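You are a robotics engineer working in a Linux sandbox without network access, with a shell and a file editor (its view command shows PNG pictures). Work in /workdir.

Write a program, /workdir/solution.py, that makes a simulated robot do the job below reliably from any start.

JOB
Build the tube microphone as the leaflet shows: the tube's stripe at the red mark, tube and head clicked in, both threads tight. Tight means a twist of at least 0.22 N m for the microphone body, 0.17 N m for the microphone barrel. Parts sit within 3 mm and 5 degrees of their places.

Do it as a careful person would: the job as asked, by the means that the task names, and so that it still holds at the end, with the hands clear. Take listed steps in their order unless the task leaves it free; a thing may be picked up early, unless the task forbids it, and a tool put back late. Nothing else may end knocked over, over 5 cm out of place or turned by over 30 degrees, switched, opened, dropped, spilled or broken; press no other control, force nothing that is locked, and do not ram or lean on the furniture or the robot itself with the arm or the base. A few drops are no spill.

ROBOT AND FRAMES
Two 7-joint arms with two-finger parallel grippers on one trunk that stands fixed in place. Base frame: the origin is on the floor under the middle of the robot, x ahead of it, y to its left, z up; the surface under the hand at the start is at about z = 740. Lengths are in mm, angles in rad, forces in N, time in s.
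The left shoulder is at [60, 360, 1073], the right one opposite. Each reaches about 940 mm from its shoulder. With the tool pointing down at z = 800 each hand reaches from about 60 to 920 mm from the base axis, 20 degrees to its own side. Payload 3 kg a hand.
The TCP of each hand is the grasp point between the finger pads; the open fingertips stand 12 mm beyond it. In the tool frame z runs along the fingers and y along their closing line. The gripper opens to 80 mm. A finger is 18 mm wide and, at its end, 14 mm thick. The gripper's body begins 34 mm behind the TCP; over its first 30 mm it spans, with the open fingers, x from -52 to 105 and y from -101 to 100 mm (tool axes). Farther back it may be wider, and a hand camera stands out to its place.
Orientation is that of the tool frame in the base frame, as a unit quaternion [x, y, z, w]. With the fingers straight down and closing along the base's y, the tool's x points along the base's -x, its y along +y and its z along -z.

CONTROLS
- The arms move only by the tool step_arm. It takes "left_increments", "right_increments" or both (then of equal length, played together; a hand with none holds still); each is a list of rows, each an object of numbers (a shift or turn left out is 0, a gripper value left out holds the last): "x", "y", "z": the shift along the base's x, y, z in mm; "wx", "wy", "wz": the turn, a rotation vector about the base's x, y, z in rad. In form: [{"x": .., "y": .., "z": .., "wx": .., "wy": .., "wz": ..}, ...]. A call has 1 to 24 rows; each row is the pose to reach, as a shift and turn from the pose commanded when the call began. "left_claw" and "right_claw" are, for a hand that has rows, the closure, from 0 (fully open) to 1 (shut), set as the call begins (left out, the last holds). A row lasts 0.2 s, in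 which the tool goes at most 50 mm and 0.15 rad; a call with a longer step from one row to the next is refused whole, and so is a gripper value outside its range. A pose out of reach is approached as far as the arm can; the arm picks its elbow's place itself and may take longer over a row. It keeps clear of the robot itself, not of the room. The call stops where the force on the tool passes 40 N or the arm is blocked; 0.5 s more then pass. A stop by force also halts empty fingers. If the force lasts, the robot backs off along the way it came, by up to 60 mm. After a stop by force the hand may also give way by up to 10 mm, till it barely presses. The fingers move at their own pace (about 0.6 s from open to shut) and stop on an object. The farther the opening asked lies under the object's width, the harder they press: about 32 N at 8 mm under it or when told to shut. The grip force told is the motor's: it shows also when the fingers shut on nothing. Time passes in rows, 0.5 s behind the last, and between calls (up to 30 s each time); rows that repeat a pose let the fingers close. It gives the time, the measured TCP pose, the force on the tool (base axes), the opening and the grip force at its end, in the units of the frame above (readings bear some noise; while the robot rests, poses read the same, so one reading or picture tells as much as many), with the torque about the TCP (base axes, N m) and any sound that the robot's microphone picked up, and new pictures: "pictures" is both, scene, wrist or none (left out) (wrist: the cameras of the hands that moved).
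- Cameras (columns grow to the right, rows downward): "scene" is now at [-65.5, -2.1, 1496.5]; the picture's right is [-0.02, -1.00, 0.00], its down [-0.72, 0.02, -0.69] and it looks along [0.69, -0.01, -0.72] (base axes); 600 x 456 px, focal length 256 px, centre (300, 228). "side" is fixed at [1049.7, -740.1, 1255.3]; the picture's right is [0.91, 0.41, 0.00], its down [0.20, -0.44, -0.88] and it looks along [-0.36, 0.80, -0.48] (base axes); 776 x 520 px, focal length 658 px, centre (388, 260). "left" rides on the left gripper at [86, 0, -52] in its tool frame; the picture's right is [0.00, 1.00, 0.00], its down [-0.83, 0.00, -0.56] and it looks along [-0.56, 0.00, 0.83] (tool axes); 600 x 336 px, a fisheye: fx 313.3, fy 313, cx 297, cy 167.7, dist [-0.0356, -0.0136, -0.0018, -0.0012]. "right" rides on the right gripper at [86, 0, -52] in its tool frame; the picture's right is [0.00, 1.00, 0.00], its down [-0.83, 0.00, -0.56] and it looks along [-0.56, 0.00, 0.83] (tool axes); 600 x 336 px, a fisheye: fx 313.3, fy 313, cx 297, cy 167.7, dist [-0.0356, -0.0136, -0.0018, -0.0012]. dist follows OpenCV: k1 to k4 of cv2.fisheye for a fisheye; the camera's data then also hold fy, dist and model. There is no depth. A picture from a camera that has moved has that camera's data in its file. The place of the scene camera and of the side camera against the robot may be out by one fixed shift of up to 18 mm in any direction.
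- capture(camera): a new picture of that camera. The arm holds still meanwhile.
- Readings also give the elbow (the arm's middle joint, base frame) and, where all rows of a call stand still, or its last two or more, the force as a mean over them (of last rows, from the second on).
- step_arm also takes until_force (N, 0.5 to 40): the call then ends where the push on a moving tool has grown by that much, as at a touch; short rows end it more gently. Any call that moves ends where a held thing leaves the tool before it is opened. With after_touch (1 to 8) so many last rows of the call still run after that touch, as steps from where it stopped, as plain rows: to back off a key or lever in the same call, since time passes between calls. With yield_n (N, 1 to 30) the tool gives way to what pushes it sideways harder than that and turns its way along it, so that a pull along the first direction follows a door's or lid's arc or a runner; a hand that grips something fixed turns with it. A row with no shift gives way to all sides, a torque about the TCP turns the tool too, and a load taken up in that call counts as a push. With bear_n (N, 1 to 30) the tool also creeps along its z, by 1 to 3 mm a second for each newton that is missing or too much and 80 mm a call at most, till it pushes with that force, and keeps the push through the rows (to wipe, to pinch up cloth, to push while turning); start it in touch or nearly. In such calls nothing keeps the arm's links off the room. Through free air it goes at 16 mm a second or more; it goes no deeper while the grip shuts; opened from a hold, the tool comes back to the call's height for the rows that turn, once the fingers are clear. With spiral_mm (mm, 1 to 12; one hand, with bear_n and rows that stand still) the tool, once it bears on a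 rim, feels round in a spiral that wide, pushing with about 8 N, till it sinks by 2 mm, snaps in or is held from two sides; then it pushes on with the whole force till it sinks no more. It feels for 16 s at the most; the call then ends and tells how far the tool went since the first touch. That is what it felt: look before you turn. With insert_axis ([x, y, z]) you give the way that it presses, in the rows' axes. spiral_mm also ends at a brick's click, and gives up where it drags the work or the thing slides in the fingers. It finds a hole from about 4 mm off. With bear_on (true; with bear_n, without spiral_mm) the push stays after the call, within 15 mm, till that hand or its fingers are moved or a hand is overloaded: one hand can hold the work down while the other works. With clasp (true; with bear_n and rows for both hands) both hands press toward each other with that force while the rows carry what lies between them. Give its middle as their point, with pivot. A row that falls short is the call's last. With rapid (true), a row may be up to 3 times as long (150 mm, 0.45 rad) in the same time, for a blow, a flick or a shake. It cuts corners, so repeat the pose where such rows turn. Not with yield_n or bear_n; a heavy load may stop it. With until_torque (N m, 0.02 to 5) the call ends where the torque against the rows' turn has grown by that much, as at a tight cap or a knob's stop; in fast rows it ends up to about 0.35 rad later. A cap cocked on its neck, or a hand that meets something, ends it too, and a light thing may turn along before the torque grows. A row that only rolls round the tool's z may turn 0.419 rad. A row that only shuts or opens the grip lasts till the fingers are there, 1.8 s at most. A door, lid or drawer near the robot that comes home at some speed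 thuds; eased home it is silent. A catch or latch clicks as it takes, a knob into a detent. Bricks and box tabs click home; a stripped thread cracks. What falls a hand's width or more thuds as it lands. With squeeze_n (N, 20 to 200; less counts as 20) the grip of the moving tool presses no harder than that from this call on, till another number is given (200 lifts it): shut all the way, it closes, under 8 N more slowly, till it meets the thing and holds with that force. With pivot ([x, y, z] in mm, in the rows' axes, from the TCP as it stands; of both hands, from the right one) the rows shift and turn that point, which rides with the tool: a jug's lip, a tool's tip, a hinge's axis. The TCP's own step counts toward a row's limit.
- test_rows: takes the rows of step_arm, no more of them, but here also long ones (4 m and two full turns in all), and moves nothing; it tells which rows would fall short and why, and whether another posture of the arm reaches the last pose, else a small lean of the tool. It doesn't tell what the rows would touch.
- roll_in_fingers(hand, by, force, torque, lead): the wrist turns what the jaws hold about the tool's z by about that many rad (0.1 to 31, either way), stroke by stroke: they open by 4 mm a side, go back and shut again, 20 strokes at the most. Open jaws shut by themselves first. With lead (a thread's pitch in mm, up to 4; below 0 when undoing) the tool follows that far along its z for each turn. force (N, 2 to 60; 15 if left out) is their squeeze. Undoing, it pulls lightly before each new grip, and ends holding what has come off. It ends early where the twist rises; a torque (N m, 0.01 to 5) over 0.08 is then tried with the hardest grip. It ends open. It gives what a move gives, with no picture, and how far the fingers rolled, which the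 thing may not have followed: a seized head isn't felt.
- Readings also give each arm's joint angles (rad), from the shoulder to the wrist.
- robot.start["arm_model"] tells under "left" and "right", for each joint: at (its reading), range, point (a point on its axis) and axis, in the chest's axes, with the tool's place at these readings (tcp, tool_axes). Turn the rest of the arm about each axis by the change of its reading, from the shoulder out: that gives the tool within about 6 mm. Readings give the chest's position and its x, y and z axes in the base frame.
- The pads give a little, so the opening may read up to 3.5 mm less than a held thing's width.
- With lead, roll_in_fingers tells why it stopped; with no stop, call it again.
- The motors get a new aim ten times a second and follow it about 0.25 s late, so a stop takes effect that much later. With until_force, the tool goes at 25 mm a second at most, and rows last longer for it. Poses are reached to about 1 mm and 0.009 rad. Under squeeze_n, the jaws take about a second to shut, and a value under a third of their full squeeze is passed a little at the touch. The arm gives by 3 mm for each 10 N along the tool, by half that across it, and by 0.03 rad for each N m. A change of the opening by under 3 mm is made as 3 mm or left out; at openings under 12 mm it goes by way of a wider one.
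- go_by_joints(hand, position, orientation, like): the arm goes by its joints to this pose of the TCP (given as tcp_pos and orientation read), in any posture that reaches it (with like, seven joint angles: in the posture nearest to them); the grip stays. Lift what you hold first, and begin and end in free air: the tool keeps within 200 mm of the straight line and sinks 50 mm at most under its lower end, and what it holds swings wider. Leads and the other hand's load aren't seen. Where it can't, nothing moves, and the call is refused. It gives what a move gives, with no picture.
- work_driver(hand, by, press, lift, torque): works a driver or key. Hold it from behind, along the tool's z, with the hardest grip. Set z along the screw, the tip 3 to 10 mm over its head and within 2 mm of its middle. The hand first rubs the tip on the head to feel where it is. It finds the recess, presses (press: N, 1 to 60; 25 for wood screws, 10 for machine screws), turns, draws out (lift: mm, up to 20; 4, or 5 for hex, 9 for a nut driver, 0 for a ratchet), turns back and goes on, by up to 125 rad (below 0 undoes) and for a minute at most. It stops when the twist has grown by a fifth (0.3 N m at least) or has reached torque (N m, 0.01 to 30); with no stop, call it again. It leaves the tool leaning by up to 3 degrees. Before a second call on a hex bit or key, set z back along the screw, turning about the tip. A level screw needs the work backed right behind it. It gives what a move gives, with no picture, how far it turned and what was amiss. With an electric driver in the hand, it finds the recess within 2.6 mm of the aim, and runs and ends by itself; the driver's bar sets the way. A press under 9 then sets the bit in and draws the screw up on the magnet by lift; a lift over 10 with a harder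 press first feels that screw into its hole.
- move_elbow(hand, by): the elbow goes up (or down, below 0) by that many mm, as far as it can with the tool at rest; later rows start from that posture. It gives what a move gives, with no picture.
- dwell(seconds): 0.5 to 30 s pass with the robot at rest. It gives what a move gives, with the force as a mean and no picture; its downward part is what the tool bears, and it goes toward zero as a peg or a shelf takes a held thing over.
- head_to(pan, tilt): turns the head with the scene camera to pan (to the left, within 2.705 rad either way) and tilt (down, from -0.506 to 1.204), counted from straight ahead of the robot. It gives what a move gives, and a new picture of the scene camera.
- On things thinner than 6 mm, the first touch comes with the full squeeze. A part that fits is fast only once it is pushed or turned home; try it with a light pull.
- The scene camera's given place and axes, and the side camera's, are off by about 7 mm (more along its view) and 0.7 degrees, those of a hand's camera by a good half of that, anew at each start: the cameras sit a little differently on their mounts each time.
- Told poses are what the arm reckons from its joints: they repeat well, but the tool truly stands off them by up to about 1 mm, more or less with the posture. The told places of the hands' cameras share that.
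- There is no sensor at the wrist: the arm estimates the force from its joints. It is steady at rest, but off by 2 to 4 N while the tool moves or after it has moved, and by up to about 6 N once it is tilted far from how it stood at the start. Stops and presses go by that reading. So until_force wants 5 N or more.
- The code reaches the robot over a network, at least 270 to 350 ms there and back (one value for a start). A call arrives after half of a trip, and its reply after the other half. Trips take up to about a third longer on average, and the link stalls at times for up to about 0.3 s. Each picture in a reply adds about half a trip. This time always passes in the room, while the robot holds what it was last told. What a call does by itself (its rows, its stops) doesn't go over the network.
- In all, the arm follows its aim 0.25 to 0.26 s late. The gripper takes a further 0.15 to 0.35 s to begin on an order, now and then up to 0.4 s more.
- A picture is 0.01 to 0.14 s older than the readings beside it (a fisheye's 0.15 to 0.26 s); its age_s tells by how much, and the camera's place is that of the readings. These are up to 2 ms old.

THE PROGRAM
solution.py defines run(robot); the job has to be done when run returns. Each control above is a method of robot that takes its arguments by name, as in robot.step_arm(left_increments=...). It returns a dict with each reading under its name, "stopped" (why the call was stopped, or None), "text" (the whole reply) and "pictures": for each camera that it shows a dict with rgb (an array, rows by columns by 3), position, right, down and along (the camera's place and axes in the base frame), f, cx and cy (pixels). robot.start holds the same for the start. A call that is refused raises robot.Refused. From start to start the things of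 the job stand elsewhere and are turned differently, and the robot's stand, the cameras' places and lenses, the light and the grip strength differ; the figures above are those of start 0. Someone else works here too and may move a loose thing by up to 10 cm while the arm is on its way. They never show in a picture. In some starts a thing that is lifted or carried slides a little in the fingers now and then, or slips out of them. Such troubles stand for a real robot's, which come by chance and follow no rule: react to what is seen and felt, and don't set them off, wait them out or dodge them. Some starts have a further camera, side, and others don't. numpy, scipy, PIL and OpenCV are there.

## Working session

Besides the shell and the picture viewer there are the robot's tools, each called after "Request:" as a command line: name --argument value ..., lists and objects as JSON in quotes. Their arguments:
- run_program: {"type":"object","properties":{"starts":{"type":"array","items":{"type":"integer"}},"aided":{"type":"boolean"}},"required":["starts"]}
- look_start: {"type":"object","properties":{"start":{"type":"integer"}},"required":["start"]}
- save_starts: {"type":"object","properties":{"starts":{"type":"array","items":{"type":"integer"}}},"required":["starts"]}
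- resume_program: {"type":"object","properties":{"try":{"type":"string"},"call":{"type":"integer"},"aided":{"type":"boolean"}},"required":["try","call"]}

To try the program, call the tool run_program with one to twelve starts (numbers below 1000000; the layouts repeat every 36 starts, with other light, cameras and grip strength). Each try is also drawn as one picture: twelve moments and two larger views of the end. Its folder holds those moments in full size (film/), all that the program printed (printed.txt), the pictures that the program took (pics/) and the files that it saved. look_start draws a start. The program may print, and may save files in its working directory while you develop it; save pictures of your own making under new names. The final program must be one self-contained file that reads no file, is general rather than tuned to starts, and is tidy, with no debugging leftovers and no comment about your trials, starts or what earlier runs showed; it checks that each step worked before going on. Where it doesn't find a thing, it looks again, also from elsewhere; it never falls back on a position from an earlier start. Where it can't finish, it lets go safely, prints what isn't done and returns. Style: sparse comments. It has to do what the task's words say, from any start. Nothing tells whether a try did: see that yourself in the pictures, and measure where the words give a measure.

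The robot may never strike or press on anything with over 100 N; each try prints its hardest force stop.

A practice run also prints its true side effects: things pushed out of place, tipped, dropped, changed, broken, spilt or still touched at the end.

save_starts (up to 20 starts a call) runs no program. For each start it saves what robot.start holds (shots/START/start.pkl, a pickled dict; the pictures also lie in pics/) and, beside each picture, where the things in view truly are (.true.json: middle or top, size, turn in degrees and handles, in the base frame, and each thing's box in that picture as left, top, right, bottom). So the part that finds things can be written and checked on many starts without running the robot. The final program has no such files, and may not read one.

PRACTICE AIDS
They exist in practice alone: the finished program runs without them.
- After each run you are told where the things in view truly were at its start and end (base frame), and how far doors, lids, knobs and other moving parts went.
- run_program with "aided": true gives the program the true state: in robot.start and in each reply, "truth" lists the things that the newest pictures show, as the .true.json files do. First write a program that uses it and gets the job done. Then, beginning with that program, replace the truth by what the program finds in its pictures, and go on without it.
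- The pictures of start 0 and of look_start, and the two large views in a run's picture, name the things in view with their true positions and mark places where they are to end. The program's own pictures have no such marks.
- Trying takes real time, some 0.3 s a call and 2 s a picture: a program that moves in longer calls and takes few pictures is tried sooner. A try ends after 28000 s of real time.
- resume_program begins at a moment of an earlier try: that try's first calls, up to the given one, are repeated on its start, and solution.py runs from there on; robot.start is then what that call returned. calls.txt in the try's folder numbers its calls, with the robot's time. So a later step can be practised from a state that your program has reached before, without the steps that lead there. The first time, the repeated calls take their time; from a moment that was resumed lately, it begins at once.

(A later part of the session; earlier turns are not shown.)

```bash
cd /workdir/dev; cat h_scout.py j_site.py
```

```text
# ---------------------------------------------------------------- keeping track of the things

STATIONS = (((430, 340), (430, 40), (730, 40), (730, 340)), ((580, 480), (380, 190), (590, 190), (800, 190)))
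YAWS = np.linspace(0, 2 * np.pi, 24, endpoint=False)
LOOSE = ("ring", "barrel", "body", "tube", "head", "washer")
RACKED = shift(-62, 0, 2)
STANDING = (4, 4, 0.1, 0.003, 0.003, 0.02)


def grasp(height, yaw=0.0, lean=0.0):
    """A tool pose in a part's frame. It leans about the closing line; -pi/2 puts the camera by the lower end."""
    return spin(Z, yaw) @ shift(z=height) @ DOWN @ spin(Y, lean)


def backed(T, *distances):
    return [T @ shift(z=-distance) for distance in distances]


def aim(eye, target, right):
    """The tool pose that puts the hand's camera at the eye, looking at the target."""
    z = unit(np.subtract(target, eye))
    x = unit(right - z * (right @ z))
    return pose(eye, np.c_[x, np.cross(z, x), z]) @ inv(CAMERA)


def rolled_like(T, model):
    """The pose turned about its own z to lie nearest to the model."""
    twist = T[:3, :3].T @ model[:3, :3]
    return T @ spin(Z, np.arctan2(twist[1, 0] - twist[0, 1], twist[0, 0] + twist[1, 1]))


class Scout(Rig):
    def known(self, *but):
        return [(T, SHAPES[name]) for name, T in self.things.items() if name not in but]

    def room(self, points, *but):
        """Distance of the points from the nearest thing."""
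        return np.min([shape.distance(put(inv(T), points)) for T, shape in self.known(*but)], axis=0)

    def note(self, name, T, quality, doubt):
        if quality > doubt:
            self.things[name] = T
        return quality > doubt

    def empty_hands(self):
        return [hand for hand in HANDS if hand not in self.held]

    def overview(self, stations):
        """Pictures of the whole table from both hands, taken high above it."""
        views = []
        for hand in self.empty_hands():
            self.park(OTHER[hand])
            for x, y in stations:
                eye = np.array([x, y * self.arms[hand].side, 1160.0])
                near = x < 600
                self.go(hand, [[aim(eye, (x + 90 if near else x - 10, 0.94 * eye[1], TABLE), Y if near else -Y)]])
                views.append(self.look(hand))
            if self.casts[hand] is None:
                own = views[-len(stations):]
                self.casts[hand], self.mounts[hand] = mat_colour(own), find_mount(own)
                for view in own:
                    view.cast = self.casts[hand]
        return views

    def find(self, names):
        """Finds these things anew, from more places if need be. Gives the pictures."""
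        views, last = [], {name: self.things[name] for name in names if name in self.things and name != "shield"}
        for stations, doubt in zip(STATIONS, (0.3, 0.2)):
            views += self.overview(stations)
            self.things = {name: T for name, T in self.things.items() if name not in names}
            for name in last:
                self.note(name, *Search(name, views, self.known()).settle(last[name]), 0.4)
            for name in names:
                if name == "shield" and "rack" in self.things:
                    racked = [fit(SHAPES[name], T, views, STANDING) for T in self.things["rack"] @ ENDS @ RACKED]
                    self.note(name, *max(racked, key=second), doubt + 0.05)
                if name not in self.things:
                    self.note(name, *Search(name, views, self.known()).best(), doubt + 0.1 * (name == "shield"))
            if all(name in self.things for name in names):
                break
        return views

    def study_tube(self):
        """From afar its glass hardly shows, nor so which way it lies."""
        if "tube" in self.things:
            self.spot("tube", self.peer(put(self.things["tube"], 15 * Z), distance=110))

    def survey(self):
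        for hand in HANDS:
            self.jaws(hand, 80)
            self.glide(hand, moved(self.at[hand], max(1110 - self.at[hand][2, 3], 0) * Z))
        views = self.find(("leaflet", "rack", "shield", "foot", *LOOSE))
        for name in ("leaflet", "rack", "foot"):
            if name not in self.things:
                raise Trouble(f"the {name} isn't to be seen")
        upright = [(T, SHAPES[name]) for name, T in self.things.items()
                   if name in ("foot", "rack", "ring", "body", "washer") and T[2, 2] > 0.99]
        for hand in HANDS:
            self.mounts[hand] = find_mount([view for view in views if view.hand == hand], upright)
        self.fence_off(Search("foot", views, self.known()))
        self.study_tube()

    def fence_off(self, search):
        """Keeps the arms out of what lies beyond the sides of the mat."""
        for side in (-1, 1):
            ys = side * np.arange(380, 800, 10)
            ground = np.stack(np.meshgrid(np.arange(450, 900, 15), ys, [TABLE], indexing="ij"), -1)[:, :, 0]
            beyond = ys[np.median(search.presence("mat", ground), axis=0) < 0.2]
            if len(beyond):
                self.fences.append(Box((200, 1300), sorted((beyond[0] + 10 * side, 1500 * side)), (0, 1010)))

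    def peer(self, point, distance=90):
        """A close picture of a point, from the hand that gets there best."""
        slants = [(yaw, lean) for yaw in YAWS[::2] for lean in (0, -0.3, 0.3, -0.6)]
        paths = [backed(shift(*point) @ grasp(0, *slant), distance) for slant in slants]
        costs = np.abs(slants)[:, 1]
        hand = max(self.empty_hands(), key=lambda hand: (self.plan(hand, paths, 80, skip=(OTHER[hand],))[0] - costs).max())
        self.park(OTHER[hand])
        self.go(hand, paths, costs)
        return self.look(hand)

    def sight_work(self, view, others=(), pivot=STUD, doubt=0.35):
        """Moves the foot, and what is built on it, to where the picture shows them."""
        foot, others = self.things["foot"], [*others, *self.known(*self.built)]
        work = Group(*[Placed(inv(foot) @ self.things[name], solid) for name in self.built for solid in SHAPES[name].solids])
        frame = shift(*foot[:2, 3], TABLE) @ spin(Z, bearing(foot[:, 0])) @ pivot
        settle = lambda yaw, *freedom: fit(work, frame @ spin(Z, yaw) @ inv(pivot), [view], freedom, frame, others)
        T, share = settle(0, 3, 3, 0.3, 1e-4, 1e-4, 0.02)
        if share < 0.55:
            other = max((settle(yaw, 5, 5, 0.3, 1e-4, 1e-4, 0.12) for yaw in np.arange(-2, 3) / 4), key=second)
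            T, share = other if other[1] > max(share + 0.1, 0.55) else (T, share)
        if share < doubt:
            raise FootMoved("the foot isn't where it was")
        for name in self.built:
            self.things[name] = T @ inv(foot) @ self.things[name]

    def spot(self, name, view):
        """Looks for a part on the table near its last place. Tells whether it is there."""
        last = self.things[name]
        view.cast = light_at(view, last[:3, 3])
        search = Search(name, [view], self.known(name))
        T, quality = search.settle(last)
        for radius, doubt in ((40, 0.45), (130, 0.3)):
            if quality < doubt:
                other = search.best(last[:2, 3] - radius, last[:2, 3] + radius)
                T, quality = other if other[1] > quality + 0.1 else (T, quality)
        if name == "barrel":  # its two ends look much alike
            other = search.settle(search.swung(T, 2)[-1])
            T, quality = other if other[1] > quality + 0.08 else (T, quality)
        return self.note(name, T, quality, 0.25)


# ---------------------------------------------------------------- choosing where to build

# What each part sits on, where, and how far above that it enters.
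SEATS = {"washer": ("foot", STUD, 25), "body": ("foot", STUD @ shift(z=14), 11), "tube": ("body", shift(z=48), 14),
         "ring": ("tube", shift(z=16), 42), "barrel": ("body", shift(z=26), 80), "head": ("barrel", shift(z=140.4), 10),
         "shield": ("foot", SLOT @ shift(z=-18), 18)}
SOLE = lattice(np.linspace(-85, 85, 9), np.linspace(-55, 55, 6), (8,), 0)[:, :3]
MAT = Box((330, 900), (-380, 380), (0, 2 * TABLE))


def soles(poses):
    return SOLE @ poses[:, :3, :3].mT + poses[:, None, :3, 3]


def foot_grasps(handle, height, width, closing):
    return [Grasp(handle @ grasp(height + 5 * abs(lean), closing + flip, lean), width, 1.5 * abs(lean))
            for flip in (0, np.pi) for lean in (0, -0.25, 0.25, -0.5, 0.5)]


def swivel(x, angle):
    return shift(x) @ spin(Z, angle) @ shift(-x)


# The heavy foot slips unless it is dragged along the fingers' closing line: lengthwise, or sideways, which swivels it.
Drag = namedtuple("Drag", "grasps stride cost")
DRAGS = [*(Drag(foot_grasps(SLOT, -4, 26, 0), swivel(-72, angle), 0.2) for angle in (-0.15, 0.15)),
         *(Drag(foot_grasps(SLOT, -4, 18, np.pi / 2), shift(length), 0.2) for length in (-18, 18)),
         *(Drag(foot_grasps(STUD, 14, 10, 0), swivel(122, angle), 0.35) for angle in (-0.12, 0.12)),
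         Drag(foot_grasps(STUD, 14, 10, np.pi / 2), shift(-18), 0.3)]
Leg = namedtuple("Leg", "drag way")
LIFT = 3  # keeps the foot's edge from digging in


class Planner(Hands):
    def seat(self, name):
        base, offset, _ = SEATS[name]
        return self.things[base] @ offset

    def users(self, name, least=0.5, judge=np.min):
        """The hands that reach the seat of this part well enough, judged over all the ways they may be turned."""
        def rate(hand, base, yaws, heights):
            paths = [[self.things["foot"] @ base @ grasp(height, yaw) for height in heights] for yaw in yaws]
            return self.plan(hand, paths, 80, skip=(OTHER[hand], "foot", name, *LOOSE))[0]

        if name == "shield":
            return [hand for hand in HANDS if rate(hand, SLOT, YAWS[6::12], (260, 195)).max() > least + 0.5]
        return [hand for hand in HANDS if judge(rate(hand, STUD, YAWS[::2], (245, 120, 15))) > least]

    def beyond(self, hand, points):
        return np.clip(np.hypot(*(points - self.arms[hand].shoulder).T[:2]) - 740, 0, 60)

    def detours(self, foot):
        """How many parts would have to be moved before they can be used, with the foot at this pose."""
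        kept, self.things = self.things, {**self.things, "foot": foot}
        users = self.users("body", 1)
        setters = users and self.users("shield", 1)
        if setters:
            shield = self.best_grasp("shield", setters)
            count = int(shield.grasp.width == SIDE_GRIP["shield"][1]) if shield else 3
            for name in SEATS:
                if name in LOOSE and name in kept and not self.best_grasp(name, users):
                    count += 4 if gap(kept[name], foot) < 250 and not self.spare_grasp(name) else 1
                self.things[name] = self.seat(name)
        else:  # of no use, but nearer is a step on the way
            count = 20 + min(self.beyond(hand, (foot @ STUD)[:3, 3]) for hand in HANDS) / 20
        self.things = kept
        return count

    def foot_way(self, start, drag, strides=12):
        """The poses that a drag takes the foot through, as far as it stays on the mat and clear of everything."""
        way = start @ np.array([np.linalg.matrix_power(drag.stride, k) for k in range(strides + 1)])
        room = np.minimum(self.room(soles(way), "foot"), -MAT.distance(soles(way))).min(1)
        return way[np.logical_and.accumulate(room > min(room[0] - 1, 4 + 10 * self.caution))]

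    def foot_legs(self, start):
        ways = [Leg(drag, self.foot_way(start, drag)) for drag in DRAGS]
        return [Leg(drag, way[:end + 1]) for drag, way in ways for end in range(1, len(way))]

    def foot_grasp(self, drag, way):
        options, opening = [], drag.grasps[0].width + PLAY
        paths = [[*backed(way[0] @ g.pose, 80, 0), *way[2::2] @ g.pose, *backed(way[-1] @ g.pose, 0, 60)] for g in drag.grasps]
        for hand in HANDS:
            scores, postures = self.plan(hand, paths, opening, skip=(OTHER[hand], "foot"))
            options += [(Choice(hand, g, opening, q), score - g.cost)
                        for score, g, q in zip(scores, drag.grasps, postures) if score > -np.inf]
        return max(options, key=second)[0] if options else None

    def foot_courses(self):
        """Courses of one or two legs that end at different sites, the likeliest first, each with its cost."""
        firsts = [leg for leg in self.foot_legs(self.things["foot"]) if self.foot_grasp(*leg)]
        courses = [[leg] for leg in firsts] + [[leg, then] for leg in firsts for then in self.foot_legs(leg.way[-1])]
        if not courses:
            return
        costs = np.array([sum(drag.cost + 0.01 * len(way) for drag, way in course) for course in courses])
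        sites = np.array([course[-1].way[-1] for course in courses])
        studs, slots = (sites @ STUD)[:, :3, 3], (sites @ SLOT)[:, :3, 3]
        merit = (np.minimum(self.room(soles(sites), "foot").min(1), 40) + 0.6 * np.minimum(self.room(studs, "foot"), 150)
                 - sum(self.beyond(hand, studs) for hand in HANDS)
                 - self.beyond("left" if self.things["rack"][1, 3] > 0 else "right", slots))
        for thrift in (20, 60, 150) * 12:
            k = np.argmax(merit - thrift * costs)
            apart = np.linalg.norm(sites[:, :3, 3] - sites[k, :3, 3], axis=1) + 40 * (1 - sites[:, :3, 0] @ sites[k, :3, 0])
            if merit[k] > -np.inf and self.foot_grasp(*courses[k][-1]):
                merit[apart < 25] = -np.inf
                yield courses[k], costs[k]
            else:
                merit[apart < 10] = -np.inf

    def foot_course(self):
        """The legs that bring the foot to a better site, if there is one."""
        self.caution = 1.0
        needed = sum(name in self.things and not self.best_grasp(name, HANDS) for name in LOOSE)
        least, best = self.detours(self.things["foot"]), []
        for caution, enough in ((1.0, needed), (0.5, needed + 3)):
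            self.caution = caution
            for course, cost in self.foot_courses() if least > enough else ():
                cost += self.detours(course[-1].way[-1]) if cost + needed < least else np.inf
                if cost < least:
                    least, best = cost, course
        return best

    def drag_foot(self, drag, strides):
        self.caution = 0.3  # less than the course was planned with
        choice = self.foot_grasp(drag, self.foot_way(self.things["foot"], drag, strides))
        if not choice or not self.pick("foot", choice):
            return False
        hand, G = choice.hand, choice.grasp.pose
        self.things["foot"] = self.at[hand] @ inv(G)
        try:
            for T in self.foot_way(self.things["foot"], drag, strides):
                stopped = self.step(hand, moved(T @ G, LIFT * Z), 40)
                self.things["foot"] = moved(self.at[hand], -LIFT * Z) @ inv(G)
                if stopped:
                    raise Trouble(stopped)
        finally:
            self.held.pop(hand, None)
            self.jaws(hand, choice.opening)
            self.let_go(hand)
        self.sight_work(self.look(hand), pivot=shift(*G[:3, 3]), doubt=0.5)
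        return True

    def place_foot(self):
        """Brings the foot to where the hands can build on it."""
        for _ in range(5):
            course = self.foot_course()
            if not course:
                return
            self.empty()
            all(self.drag_foot(drag, len(way) - 1) for drag, way in course)
```

```bash
cd /workdir/dev; cat e_find.py c_fit.py
```

```text
# ---------------------------------------------------------------- finding things by their colours

# Middle and spread of brightness, redness and blueness, as logarithms against the lit mat.
COLOURS = {
    "mat": ((-0.2, 0.0, 0.02), (0.6, 0.07, 0.08)),
    "black": ((-0.7, 0.22, 0.06), (0.45, 0.08, 0.09)),
    "steel": ((-0.1, 0.2, 0.14), (0.75, 0.11, 0.12)),
    "white": ((0.35, 0.24, 0.2), (0.45, 0.09, 0.13)),
    "brass": ((-0.2, 0.33, -0.25), (0.6, 0.14, 0.2)),
    "brown": ((-0.5, 0.47, -0.02), (0.5, 0.15, 0.1)),
    "red": ((-0.4, 1.0, -0.02), (0.7, 0.33, 0.2)),
    "wood": ((0.1, 0.38, -0.07), (0.45, 0.09, 0.09)),
}
TONES = np.array([[1 / 3, 1, 0.073], [1 / 3, -1, -0.927], [1 / 3, 0, 1.073]], np.float32)
CELL = 4.0


def mat_colour(views):
    logs = np.concatenate([view.logs.reshape(-1, 3) for view in views])
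    green = logs @ (-1, 2, -1)
    return np.median(logs[green > np.percentile(green, 70)], axis=0)


def likeness(view, colour):
    middle, spread = np.array(COLOURS[colour], np.float32)
    misfit = ((((view.logs - view.cast) @ TONES - middle) / spread) ** 2).sum(-1)
    return 1 / (1 + (misfit / 2.2) ** 2)


def light_at(view, place):
    """The mat's colour in the light around this place."""
    tones = (sample(view.logs, view.project(circle(45, TABLE, 2)[0] + (*place[:2], 0))) - view.cast) @ TONES
    green = np.linalg.norm(tones[:, 1:], axis=1) < 0.12
    return view.cast + (min(np.median(tones[green, 0]) + 0.2, 0) if green.sum() > 10 else 0)


def uncovered(view, things):
    """A picture that is 1 where neither the things nor the hand are seen."""
    mask = view.within(np.indices(view.size).T).astype(np.float32).copy()
    for T, shape in [*things, *view.blockers]:
        for solid in shape.solids:
            points = put(inv(view.T) @ T, solid.outline(put(inv(T), view.eye), 6)[0])
            points = points[points[:, 2] > 5]
            if len(points) > 2:
                cv2.fillConvexPoly(mask, cv2.convexHull(view.pixels(points).round().astype(np.int32)), 0)
    return mask


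def stencil(name, rest):
    """Points by colour on the top of a resting thing, and on the mat around it."""
    step = EXTENT[name] / 22
    span = np.arange(-26, 27) * step
    ys = span[span < -20] if name == "leaflet" else span  # the leaflet hides what is behind it
    grid = np.stack(np.meshgrid(span, ys, np.arange(rest[2, 3] + EXTENT[name], 0, -step / 2), indexing="ij"), -1)
    distances = np.array([solid.distance(put(inv(rest), grid)) for solid in SHAPES[name].solids])
    inside = distances.min(0) < step / 4
    covered = inside.any(2).astype(np.uint8)
    i, j = np.nonzero(covered)
    k = inside.argmax(2)[i, j]
    colours = np.array([getattr(solid, "colour", "") for solid in SHAPES[name].solids])[distances[:, i, j, k].argmin(0)]
    marks = {colour: grid[i, j, k][colours == colour] for colour in sorted(set(colours) - {""})}
    away = cv2.distanceTransform(1 - covered, cv2.DIST_L2, 5) * step
    marks["mat"] = grid[:, :, -1][abs(away - 6 - step) <= step / 2]
    random = np.random.default_rng(0)
    return {colour: random.permutation(points)[:40] for colour, points in marks.items()}


class Search:
    """Looks for one thing in some views, leaving out what the others cover."""

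    def __init__(self, name, views, others):
        self.name, self.views, self.others = name, views, others
        self.masks, self.pictures = [uncovered(view, others) for view in views], {}

    def presence(self, colour, points):
        if colour not in self.pictures:
            self.pictures[colour] = [np.dstack([likeness(view, colour) * mask, mask])
                                     for view, mask in zip(self.views, self.masks)]
        total = sum(sample(picture, view.project(points)) for view, picture in zip(self.views, self.pictures[colour]))
        return (total[..., 0] + (0.12 if colour == "mat" else 0.01)) / (total[..., 1] + 0.2)

    def match(self, T):
        """How well the colours agree with the thing resting at this pose."""
        base = shift(*T[:2, 3], TABLE)
        marks = {colour: put(base, points) for colour, points in stencil(self.name, inv(base) @ T).items()}
        if len(self.views) == 1:
            marks = {colour: points[seen(points + 2 * Z, self.views[0].eye, [(T, SHAPES[self.name])])]
                     for colour, points in marks.items()}
        shares = [self.presence(colour, points).mean() for colour, points in marks.items() if len(points)]
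        return np.prod(shares) ** (1 / len(shares))

    def guesses(self, rest, low, high):
        margin = int(1.25 * EXTENT[self.name] / CELL) + 1
        xs, ys = (np.arange(a - margin * CELL, b + margin * CELL, CELL) for a, b in zip(low, high))
        ground = np.stack(np.meshgrid(xs, ys, [TABLE], indexing="ij"), -1)[:, :, 0]
        nx, ny, storey = len(xs) - 2 * margin, len(ys) - 2 * margin, max(6, EXTENT[self.name] / 14)
        headings = np.linspace(0, 2 * np.pi, 1 if self.name in ROUND and abs(rest[2, 2]) > 0.99 else 48, endpoint=False)
        marks, scores = stencil(self.name, rest), np.ones((len(headings), nx, ny), np.float32)
        for colour, points in marks.items():
            levels = np.round(points[:, 2] / storey)
            layers = {level: self.presence(colour, ground + level * storey * Z) for level in set(levels)}
            for score, heading in zip(scores, headings):
                cells = np.round(put(spin(Z, heading), points)[:, :2] / CELL).astype(int).clip(-margin, margin) + margin
                score *= sum(layers[level][i:i + nx, j:j + ny] for (i, j), level in zip(cells, levels)) / len(points)
        for _ in range(4):
            k, i, j = np.unravel_index(scores.argmax(), scores.shape)
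            place = shift(xs[i + margin], ys[j + margin], TABLE)
            yield scores[k, i, j] ** (1 / len(marks)), place @ spin(Z, headings[k]) @ rest
            scores[abs(wrap(headings - headings[k])) < 0.7, max(i - 7, 0):i + 8, max(j - 7, 0):j + 8] = 0

    def pivot(self, T):
        return pose(put(T, MIDDLE.get(self.name, 0) * Z), turn(Z * bearing(T[:, 2])))

    def swung(self, T, count):
        swings = np.linspace(0, 2 * np.pi, count if abs(T[2, 2]) < 0.99 else 1, endpoint=False)
        return [self.pivot(T) @ spin(Z, swing) @ inv(self.pivot(T)) @ T for swing in swings]

    def settle(self, T):
        """The pose near T that fits the edges, and its quality."""
        freedom = (0.01, 1e-4, 1e-4) if abs(T[2, 2]) > 0.99 else WOBBLE.get(self.name, (0.7, 1e-4, 0.01))
        T, share = fit(SHAPES[self.name], T, self.views, (4, 4, *freedom, 0.15), self.pivot(T), self.others)
        match = self.match(T) * (self.name != "head" or T[2, 2] < 0.5)  # else its stem would be in the table
        return T, np.sqrt(match * share * (share if len(self.views) == 1 else match))  # close up, edges tell more

    def best(self, low=(280, -680), high=(1020, 680)):
        guesses = sorted((guess for rest in RESTS[self.name] for guess in self.guesses(rest, low, high)),
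                         key=lambda guess: -guess[0])
        results = [self.settle(T) for score, T in guesses[:6] if score > 0.75 * guesses[0][0]]
        for count in (12, 2):
            results += [self.settle(T) for T in self.swung(max(results, key=second)[0], count)]
        T, quality = max(results, key=second)
        if self.name == "foot":  # only the edges of its small fittings tell one end from the other
            T = max(T @ ENDS, key=lambda T: fit(FITTINGS, T, self.views, (1, 1, 0.01, 1e-4, 1e-4, 0.01), others=self.others)[1])
        if self.name == "shield":  # the hoop tells nothing of which way the stem lies
            stems = [fit(STEM, T, self.views, (3, 3, 3, 1e-4, 0.07, 0.12), self.pivot(T), self.others) for T in self.swung(T, 24)]
            return self.settle(max(stems, key=second)[0])
        return T, quality


# ---------------------------------------------------------------- the cameras' mounts

def pads(opening):
    corners = np.array([(9, 2, 9), (9, 9.4, 9.1), (9, 9.5, -5.2), (-9, 8.9, -5.7), (-9, 0.5, -5.7), (-9, 0.5, 0.8)])
    corners[:, 1] += opening / 2
    return Group(Drawing([corners, corners * (1, -1, 1)]))


def rough_mount(views):
    """The shift of a hand's camera that lays the outline of the dark finger pads on the pictures."""
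    points, tangents = pads(views[0].opening).outline(None, 1.5)
    shifts = np.stack(np.meshgrid(*[np.arange(-12, 12.1, 0.75)] * 3), -1).reshape(-1, 1, 3)
    ahead, along = (views[0].pixels(put(inv(CAMERA), p)) for p in (points, points + 0.1 * tangents))
    inward = unit(along - ahead) @ [[0, 1], [-1, 0]] * np.sign(points[:, 1:2])
    uv = views[0].pixels(put(inv(CAMERA), points) - shifts)
    grey = np.mean([view.logs.mean(-1) for view in views], axis=0)
    steps = sample(grey, uv - 2 * inward) - sample(grey, uv + 2 * inward)
    return pose(shifts[np.clip(steps, -0.3, 0.6).mean(1).argmax(), 0])


def find_mount(views, things=()):
    """Sets the mount of a hand's camera from its open pads, and from upright things given as (pose, shape)."""
    bare = [View(view.picture, rough_mount(views) if not things else view.mount) for view in views[:2]]
    sightings = [[pads(view.opening), view.tool, [0.01] * 3 + [1e-4] * 3, [same]] for view, same in zip(views, bare)]
    sightings += [[shape, T, (5, 5, 0.01, 1e-4, 1e-4, 0.1), views] for T, shape in things]
    mount = calibrate(sightings, (5, 4, 3, 2, 2))
    for view in views:
        view.mount = mount
    return mount

# ---------------------------------------------------------------- pictures

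class View:
    """A picture with its camera. `mount` corrects the camera's told pose."""

    def __init__(self, picture, mount=np.eye(4)):
        self.picture, self.mount = picture, mount
        u, _, vt = np.linalg.svd(np.c_[picture["right"], picture["down"], picture["along"]])
        self.told = pose(picture["position"], u @ vt)
        self.size = picture["rgb"].shape[1::-1]
        self.logs = cv2.GaussianBlur(np.log(picture["rgb"].astype(np.float32) + 12), (0, 0), 0.7)
        self.blockers = []

    @property
    def T(self):
        return self.told @ self.mount

    @property
    def eye(self):
        return self.T[:3, 3]

    @cached_property
    def edges(self):
        """Strength of the edges across eight directions."""
        du, dv = (cv2.Sobel(cv2.GaussianBlur(self.logs, (0, 0), 0.7), -1, *order) / 8 for order in ((1, 0), (0, 1)))
        across = [contrast(du * np.float32(np.cos(a)) + dv * np.float32(np.sin(a))) for a in np.arange(8) * np.pi / 8]
        return np.array([cv2.GaussianBlur(np.sqrt(np.clip(c, 0.01, 0.12)), (0, 0), 0.9) for c in across])

    def pixels(self, c):
        p = self.picture
        r = np.hypot(c[..., 0], c[..., 1]) + 1e-9
        a = np.minimum(np.arctan2(r, c[..., 2]), 1.4)
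        k = p.get("dist", ())
        scale = (np.tan(a) if p.get("model") != "fisheye" else
                 a * (1 + a ** 2 * np.polyval(k[::-1], a ** 2))) / r
        return np.stack([p["f"] * scale * c[..., 0] + p["cx"],
                         p.get("fy", p["f"]) * scale * c[..., 1] + p["cy"]], -1)

    def project(self, points):
        return self.pixels(put(inv(self.T), points))

    def within(self, uv, margin=3):
        centre = np.array(self.size) / 2
        return (abs(uv - centre) < centre - margin).all(-1) & (np.linalg.norm(uv - centre, axis=-1) < 310 - margin)


def sample(image, uv):
    shape = uv.shape[:-1]
    flat = uv.reshape(-1, 2).astype(np.float32)
    grid = np.resize(flat, (len(flat) // 1024 + 1, 1024, 2))
    values = cv2.remap(image, grid, None, cv2.INTER_LINEAR)
    return values.reshape(grid.size // 2, -1)[:len(flat)].reshape(shape + image.shape[2:])


def contrast(change):
    """Strength of a step in log colour, with hue weighted over brightness."""
    grey = change.mean(-1, keepdims=True)
    return np.sqrt(grey[..., 0] ** 2 + 3 * ((change - grey) ** 2).sum(-1))


def visible_outline(view, shape, T, others=()):
    """Points of the shape's outline in its own frame, and their normals in the picture."""
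    step = max(1.2, 3.5 * gap(view.T, T) / view.picture["f"])
    points, tangents = shape.outline(put(inv(T), view.eye), step)
    world = put(T, points)
    uv = view.project(world)
    along = view.project(put(T, points + 0.1 * tangents)) - uv
    keep = view.within(uv, 6)
    keep[keep] = seen(world[keep], view.eye, [(T, shape), *others, *view.blockers])
    return points[keep], unit(along[keep] + 1e-12) @ [[0, 1], [-1, 0]]


def nearest_edges(view, uv, normals, reach):
    """Pixels of the best edge along each normal, with weights."""
    offsets = np.arange(-reach - 1, reach + 1.01, 0.5)
    across = uv[:, None] + normals[:, None] * offsets[:, None]
    sideways = (normals @ [[0, -1], [1, 0]])[:, None]
    profile = sum(sample(view.logs, across + k * sideways) for k in (-1.5, 0, 1.5)) / 3
    strength = contrast(profile[:, 2:] - profile[:, :-2])
    left, mid, right = strength[:, :-2], strength[:, 1:-1], strength[:, 2:]
    offsets = offsets[2:-2]
    merit = np.sqrt(mid) * (mid >= left) * (mid > right) * np.exp(-(offsets / reach) ** 2)
    pick = np.arange(len(uv)), merit.argmax(1)
    bend = np.minimum(left[pick] + right[pick] - 2 * mid[pick], -1e-6)
    offset = offsets[pick[1]] + np.clip((left[pick] - right[pick]) / bend / 4, -0.25, 0.25)
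    weight = np.clip((mid[pick] - 0.02) / 0.06, 0, 1) * (merit[pick] > 0)
    return uv + normals * offset[:, None], weight


def nudge(d):
    return pose(d[:3], turn(d[3:]))


def edge_terms(view, shape, T, frame, reach, others):
    """Edge misfits, their weights, and their slopes by a nudge of the thing (in `frame`) and of the camera."""
    points, normals = visible_outline(view, shape, T, others)
    if len(points) == 0:
        return np.zeros(0), np.zeros(0), np.zeros((0, 6)), np.zeros((0, 6))
    world = put(T, points)
    c = put(inv(view.T), world)
    uv = view.pixels(c)
    found, weight = nearest_edges(view, uv, normals, reach)
    misfit = ((found - uv) * normals).sum(1)
    slope = np.stack([((view.pixels(c + 0.01 * e) - uv) * normals).sum(1) / 0.01 for e in (X, Y, Z)], 1)
    local = slope @ view.T[:3, :3].T @ frame[:3, :3]
    weight = weight / (1 + (misfit / (0.3 * reach)) ** 2) ** 2
    return misfit, weight, np.c_[local, np.cross(put(inv(frame), world), local)], -np.c_[slope, np.cross(c, slope)]


def lock_on(shape, T, views, spread, frame, others):
    """Of many nudges, drawn ever nearer to the best so far, the one that lays the outline most on edges."""
    outlines = []
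    for view in views:
        points, normals = visible_outline(view, shape, T, others)
        uv = view.project(put(T, points))
        slopes = np.stack([view.project(put(frame @ nudge(0.01 * step) @ inv(frame) @ T, points)) - uv
                           for step in np.diag(spread)]) / 0.01
        outlines.append((view, uv, slopes, np.round(bearing(normals.T) * 8 / np.pi).astype(int) % 8))
    count = max(sum(len(uv) for _, uv, *_ in outlines), 1)
    random, best = np.random.default_rng(0), np.zeros((1, 6))
    for scale, keep in ((0.9, 30), (0.3, 12), (0.15, 5), (0.07, 2), (0.03, 1)):
        nudges = np.vstack([best, random.choice(best, 700) + random.normal(0, scale, (700, 6))])
        scores = -0.001 * (nudges ** 2).sum(1)
        for view, uv, slopes, directions in outlines:
            u, v = np.clip(uv + np.tensordot(nudges, slopes, 1) + 0.5, 0, np.subtract(view.size, 1)).astype(int).T
            scores += view.edges[directions[:, None], v, u].sum(0) / count
        best = nudges[np.argsort(-scores)[:keep]]
    return best[0]


def fit(shape, T, views, freedom, frame=None, others=()):
    """Fits a pose to the edges. `freedom` gives the spread of three shifts and three turns in `frame`.

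    Returns the pose and the share of the outline that lies on edges.
    """
    spread, frame = np.array(freedom, float), shift(*T[:3, 3]) if frame is None else frame
    local, total = inv(frame) @ T, lock_on(shape, T, views, spread, frame, others)
    frame = frame @ nudge(total * spread)
    for reach in (4, 3, 2, 2):
        misfit, weight, slopes, _ = join(edge_terms(v, shape, frame @ local, frame, reach, others) for v in views)
        if len(misfit) < 12:
            return T, 0.0
        J = slopes * spread
        trust = weight / (0.7 * reach) ** 2
        d = np.linalg.solve(J.T * trust @ J + np.eye(6), J.T @ (trust * misfit) - total)
        total, frame = total + d, frame @ nudge(d * spread)
    return frame @ local, np.mean((abs(misfit) < 1) * (weight > 0.1))


def calibrate(sightings, reaches=(8, 8, 6, 4, 3, 2, 2, 2)):
    """Fits one camera's mount together with things given as [shape, pose, freedom, views]."""
    views = [v for *_, group in sightings for v in group]
    spread = np.concatenate([[4, 4, 4, 0.008, 0.008, 0.008]] + [s[2] for s in sightings])
    total = np.zeros(len(spread))
    for reach in reaches:
        H, g = np.eye(len(spread)), -total
        for k, (shape, T, _, group) in enumerate(sightings):
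            misfit, weight, own, camera = join(edge_terms(v, shape, T, shift(*T[:3, 3]), reach, ()) for v in group)
            J = np.zeros((len(misfit), len(spread)))
            J[:, :6], J[:, 6 * k + 6:6 * k + 12] = camera, own
            J *= spread
            trust = weight / (0.7 * reach) ** 2
            H, g = H + J.T * trust @ J, g + J.T @ (trust * misfit)
        d = np.linalg.solve(H, g)
        total = total + d
        steps = (d * spread).reshape(-1, 6)
        mount = views[0].mount @ nudge(steps[0])
        for view in views:
            view.mount = mount
        for sighting, step in zip(sightings, steps[1:]):
            frame = shift(*sighting[1][:3, 3])
            sighting[1] = frame @ nudge(step) @ inv(frame) @ sighting[1]
    return mount
```

```bash
cd /workdir/dev; cat sv.py z_debug.py lg.sh; cat a_head.py
```

```text
"""sv.py run_dir n1 n2 ... : show logged views with fits. n:x0,y0,x1,y1 crops"""
exec(open('/workdir/dev/dv.py').read())
def load(run):
    run=sorted(glob.glob(f'/workdir/runs/*{run}'))[-1]; out={}
    for d in pickle.load(open(run+'/views.pkl','rb')):
        d['picture']['rgb']=cv2.imdecode(d['picture']['rgb'],1)
        v=View(d['picture'],d['mount']); v.tool=v.told@inv(CAMERA); v.blockers=[(v.tool,hand_solid(d['opening']))]
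        v.__dict__.update({k:d[k] for k in('n','hand','opening','cast','fits','things','held','at','truth')}); out[d['n']]=v
    return out
def show(v,box=None,s=1,fits=True,gamma=0.7):
    im=(255*(v.picture['rgb'][...,::-1]/255)**gamma).astype('uint8')
    x0,y0,x1,y1=box or (0,0,*v.size)
    im=cv2.resize(im[y0:y1,x0:x1],None,fx=s,fy=s,interpolation=cv2.INTER_CUBIC)
    last={}
    for f in v.fits if fits else ():
        k=f[0],f[4]
        if f[4]!='settle' or k not in last or f[2]>last[k][2]: last[k]=f
    for i,f in enumerate(last.values()):
        for u in f[3]: cv2.circle(im,tuple(int(k) for k in ((u-(x0,y0)+.5)*s-.5)*16),10,[(0,255,255),(255,0,255),(255,255,0)][i%3],-1,cv2.LINE_AA,4)
    return im
if __name__=='__main__':
    os.system('rm -f /tmp/a.png')
    ims=[];lab=[];box=None;s=1;cols=2;fits=True
    for a in sys.argv[1:]:
        if a.startswith('r'): V=load('start'+a[1:] if '_' not in a else a[1:])
        elif a.startswith('b'): box=tuple(map(int,a[1:].split(','))) if a[1:] else None
        elif a.startswith('s'): s=float(a[1:])
        elif a.startswith('c'): cols=int(a[1:])
        elif a=='n': fits=not fits
        else: ims.append(show(V[int(a)],box,s,fits)); lab.append(a)
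    mont(ims,cols,labels=lab)


# ================================================================ DEBUG (dev only)
import pickle, time, re, copy
np.set_printoptions(precision=2, suppress=True, linewidth=200)
DBG = dict(n=0, views=[], log=None, truth={}, t0=time.time())
def dlog(*a):
    if DBG['log'] is None: DBG['log'] = open('log.txt', 'w')
    print(f"[{DBG['n']}]", *a, file=DBG['log'], flush=True)
_call = Rig.call
def _dcall(self, control, **k):
    try: r = _call(self, control, **k)
    except Refusal as e:
        dlog('REFUSED', e, k.get('hand'), np.array(k.get('like', 0)), 'from', self.joints(k.get('hand', 'left'))); DBG['refused'] = DBG.get('refused', 0) + 1; raise
    DBG['n'] += 1
    hand = k.get('hand') or k.get('camera') or ('left' if 'left_increments' in k else 'right')
    opts = {a: (round(b, 2) if isinstance(b, float) else b) for a, b in k.items() if not a.endswith('increments') and a not in ('position', 'like', 'orientation', 'hand', 'camera') and (a, b) != ('squeeze_n', 200)}
    rows = k.get(hand + '_increments')
    way = np.array([rows[-1].get(c, 0) for c in ('x', 'y', 'z', 'wx', 'wy', 'wz')]) if rows else ''
    extra = [l for l in r['text'].split('\n') if not re.match(r'(left_|right_|time_s|chest|head pan)', l)] if control != 'capture' else []
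    g = self.reading
    if not DBG.get('quiet') or r['stopped']: dlog(f"t{g['time_s']:.0f}", control, hand, way, opts, '->', np.array(g[hand + '_tcp_pos']), 'F', np.array(g[hand + '_ft_force']), 'M', np.array(g[hand + '_moment']), 'w', g[hand + '_grip_width'], g[hand + '_finger_force'], re.sub(r"\w+ joints allow[^]]*]|the commanded pose.*|stops so far: \d+, the hardest at \d+ N", '', ' '.join(extra)))
    for t in r.get('truth', ()):
        DBG['truth'][t['name']] = t
    return r
Rig.call = _dcall
_look = Rig.look
def _dlook(self, hand):
    v = _look(self, hand)
    v.n, v.fits = DBG['n'], []
    DBG['views'].append(dict(n=v.n, hand=hand, picture=v.picture, mount=v.mount, opening=v.opening, cast=v.cast, fits=v.fits,
                             things=dict(self.things), held=dict(self.held), at=dict(self.at), truth=dict(DBG['truth'])))
    return v
Rig.look = _dlook
_fit = fit
def fit(shape, T, views, freedom, frame=None, others=()):
    R, share = _fit(shape, T, views, freedom, frame, others)
    axes = np.eye(3) if frame is None else frame[:3, :3]
    if len(views) == 1 and hasattr(views[0], 'fits'):
        name = next((n for n, s in SHAPES.items() if s is shape), 'group')
        v = views[0]
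        v.fits.append((name, R, share, v.project(put(R, visible_outline(v, shape, R, others)[0])), __import__('sys')._getframe(1).f_code.co_name))
        if v.fits[-1][-1] != 'settle' and __import__('sys')._getframe(3).f_code.co_name != '<lambda>' and (v.fits[-1][-1] != '<lambda>' or freedom[4] + freedom[5] < 0.05):
            dlog('   fit', name, v.fits[-1][-1], f'{share:.2f}', 'at', R[:3, 3], 'moved', (R[:3, 3] - T[:3, 3]) @ axes, np.degrees(rotvec(R[:3, :3] @ T[:3, :3].T) @ axes))
    return R, share
def _wrap(cls, name, show=lambda self, r, a: ''):
    f = getattr(cls, name)
    def g(self, *a, **k):
        r = f(self, *a, **k)
        dlog('  ', name, *[x for x in a if isinstance(x, str)], show(self, r, a))
        return r
    setattr(cls, name, g)
_P = lambda T: f"{T[:3, 3]} hd {np.degrees(bearing(T[:, 2 if T[2, 2] < .99 else 0])):.0f} tilt {np.degrees(np.arccos(np.clip(T[2, 2], -1, 1))):.0f}"
_wrap(Search, 'best', lambda s, r, a: f'{s.name} q {r[1]:.2f} {_P(r[0])}')
_wrap(Scout, 'spot', lambda s, r, a: f'{r} {_P(s.things[a[0]])}')
_wrap(Hands, 'choose', lambda s, r, a: r and f'{r.hand} w{r.grasp.width} cost {r.grasp.cost:.2f}')
_stripe = stripe_in
def stripe_in(p, f):
    r = _stripe(p, f); dlog('   stripe', np.degrees(r[0]).round(1), round(r[1], 2), [(round(np.degrees(a)), round(float(b), 2)) for a, b in (peak(x.filled(0)) for x in p)]); return r
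_swing = swing_in
def swing_in(views, name, *a):
    r = _swing(views, name, *a); r and dlog('   swing_in', name, r); return r
def TR(name):
    t = DBG['truth'].get({'foot':'microphone foot','washer':'shock washer','ring':'tube damper ring','body':'microphone body','tube':'microphone tube','barrel':'microphone barrel','head':'capsule head','shield':'pop shield'}[name])
    return t and f"TRUE {name} {t['centre']} yaw {t['yaw']} tilt {t['tilt']} z {t['foot_top_z']}"
def checkpoint(job, tag):
    dlog('CHECKPOINT', tag)
    pickle.dump({k: v for k, v in job.__dict__.items() if k not in ('robot', 'reading', 'fences')} | dict(n=DBG['n'], fence_ends=[b.ends for b in job.fences], reading={k: v for k, v in job.reading.items() if k != 'pictures'}, arms=None, model={k: job.reading.get(k) for k in ('arm_model', 'chest position')}), open(f'cp_{DBG["n"]}_{tag}.pkl', 'wb'))
def restore(robot, cls, blob):
    import base64
    st = pickle.loads(base64.b64decode(blob))
    robot.start.update({k: v for k, v in st['model'].items() if k not in robot.start})
    job = cls(robot); DBG['n'] = st.pop('n')
    job.fences = [Box(*e) for e in st.pop('fence_ends')]
    for k in ('arms', 'model', 'reading'): st.pop(k)
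    job.__dict__.update(st)
    return job
def dump():
    for d in DBG['views']:
        d['picture'] = dict(d['picture'])
        d['picture']['rgb'] = cv2.imencode('.png', d['picture']['rgb'])[1]
    pickle.dump(DBG['views'], open('views.pkl', 'wb'))
    print('calls', DBG['n'], 'real', round(time.time() - DBG['t0']))

_wrap(Builder, 'height', lambda s, r, a: f'{s.held[a[0]][0]} {r:.1f}')
_wrap(Builder, 'stands_at', lambda s, r, a: f'{r:.1f} {TR(a[0])}')
_wrap(Planner, 'foot_course', lambda s, r, a: f'{_P(s.things["foot"])} -> ' + str([([d is drag for d in DRAGS].index(True), len(way) - 1, _P(way[-1])) for drag, way in r]))
_wrap(Hands, 'push_clear'); _wrap(Hands, 'put_down'); _wrap(Hands, 'hand_over')
_tw = Builder.twist
def _twist(self, hand):
    DBG['quiet'] = True; r = _tw(self, hand); DBG['quiet'] = False; DBG.setdefault('tw', []).append(r); return r
Builder.twist = _twist
_wrap(Builder, 'tighten', lambda s, r, a: f"{r} {DBG.pop('tw')}")
_persist = Builder.persist
def _dpersist(self, name, *a):
    checkpoint(self, name); r = _persist(self, name, *a); dlog('DONE', name, r, TR(name)); return r
_wrap(Scout, 'sight_work', lambda s, r, a: f"{_P(s.things['foot'])} {TR('foot')}")
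_wrap(Hands, 'check_load', lambda s, r, a: f"{s.held[a[0]][0]} at {inv(s.held[a[0]][1])[:3, 3]} z {s.held[a[0]][1][:3, 2]} {TR(s.held[a[0]][0])}")
_wrap(Builder, 'pluck_ring', lambda s, r, a: r)
Builder.persist = _dpersist
_print = print
def print(*a, **k):
    e = __import__('sys').exception()
    if 'file' not in k and e and not isinstance(e, Trouble): a += (__import__('traceback').format_exc(),)
    if 'file' not in k: dlog('PRINT', *a); _print(f"[{DBG['n']}]", *a)
    else: _print(*a, **k)
#!/bin/bash
# lg.sh run [from] [to] : short log
d=$(ls -d /workdir/runs/*$1 | tail -1)
awk -F'[][]' -v a=${2:-0} -v b=${3:-99999} '$2>=a && $2<=b' $d/log.txt | grep -v "go_by_joints.*[0-9] *$" | grep -v "step_arm.*{} ->.*[0-9] *$" | grep -v "capture" | grep -v " choose " | sed -E 's/ M \[[^]]*\]//; s/\[0\. 0\. 0\. 0\. 0\. 0\.\] //; s/the force on the tool changed by as much as was asked/felt/; s/ +/ /g' | cut -c1-${W:-330}
"""Builds the tube microphone. Lengths are in mm, angles in rad, poses are 4x4 matrices."""
import re
from collections import namedtuple
from functools import cached_property

import cv2
import numpy as np
from scipy.spatial.transform import Rotation

TABLE = 740.0
HANDS = ("left", "right")
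OTHER = {"left": "right", "right": "left"}
X, Y, Z = np.eye(3)


class Trouble(Exception):
    """A step did not work."""


class Refusal(Trouble):
    """The robot did not accept a call."""


class FootMoved(Trouble):
    """The foot is not where it was last seen."""


SETBACKS = (Trouble, LookupError, ValueError)  # the last two come of pictures that show nothing to fit to


def second(pair):
    return pair[1]


# ---------------------------------------------------------------- geometry

def unit(v):
    return v / np.linalg.norm(v, axis=-1, keepdims=True)


def turn(vector):
    return Rotation.from_rotvec(np.array(vector, float)).as_matrix()


def rotvec(matrix):
    return Rotation.from_matrix(matrix).as_rotvec()


def pose(place=(0, 0, 0), axes=np.eye(3)):
    T = np.eye(4)
    T[:3, :3], T[:3, 3] = axes, place
    return T


def shift(x=0.0, y=0.0, z=0.0):
    return pose((x, y, z))


def spin(axis, angle):
    return pose(axes=turn(axis * angle))


def inv(T):
    return np.linalg.inv(T)


def put(T, points):
    return np.asarray(points, float) @ T[:3, :3].T + T[:3, 3]


def moved(T, by):
    return shift(*by) @ T


def bearing(v):
    return np.arctan2(v[1], v[0])


def wrap(angle):
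    return (angle + np.pi) % (2 * np.pi) - np.pi


def between(a, b):
    return np.arccos(np.clip(np.dot(unit(a), unit(b)), -1, 1))


def gap(A, B):
    return np.linalg.norm(A[:3, 3] - B[:3, 3])


def blend(A, B, share):
    return pose(A[:3, 3] + share * (B[:3, 3] - A[:3, 3]), turn(share * rotvec(B[:3, :3] @ A[:3, :3].T)) @ A[:3, :3])


def line(a, b, step):
    count = max(2, int(np.ceil(np.linalg.norm(np.subtract(b, a)) / step)) + 1)
    return np.linspace(a, b, count)
```

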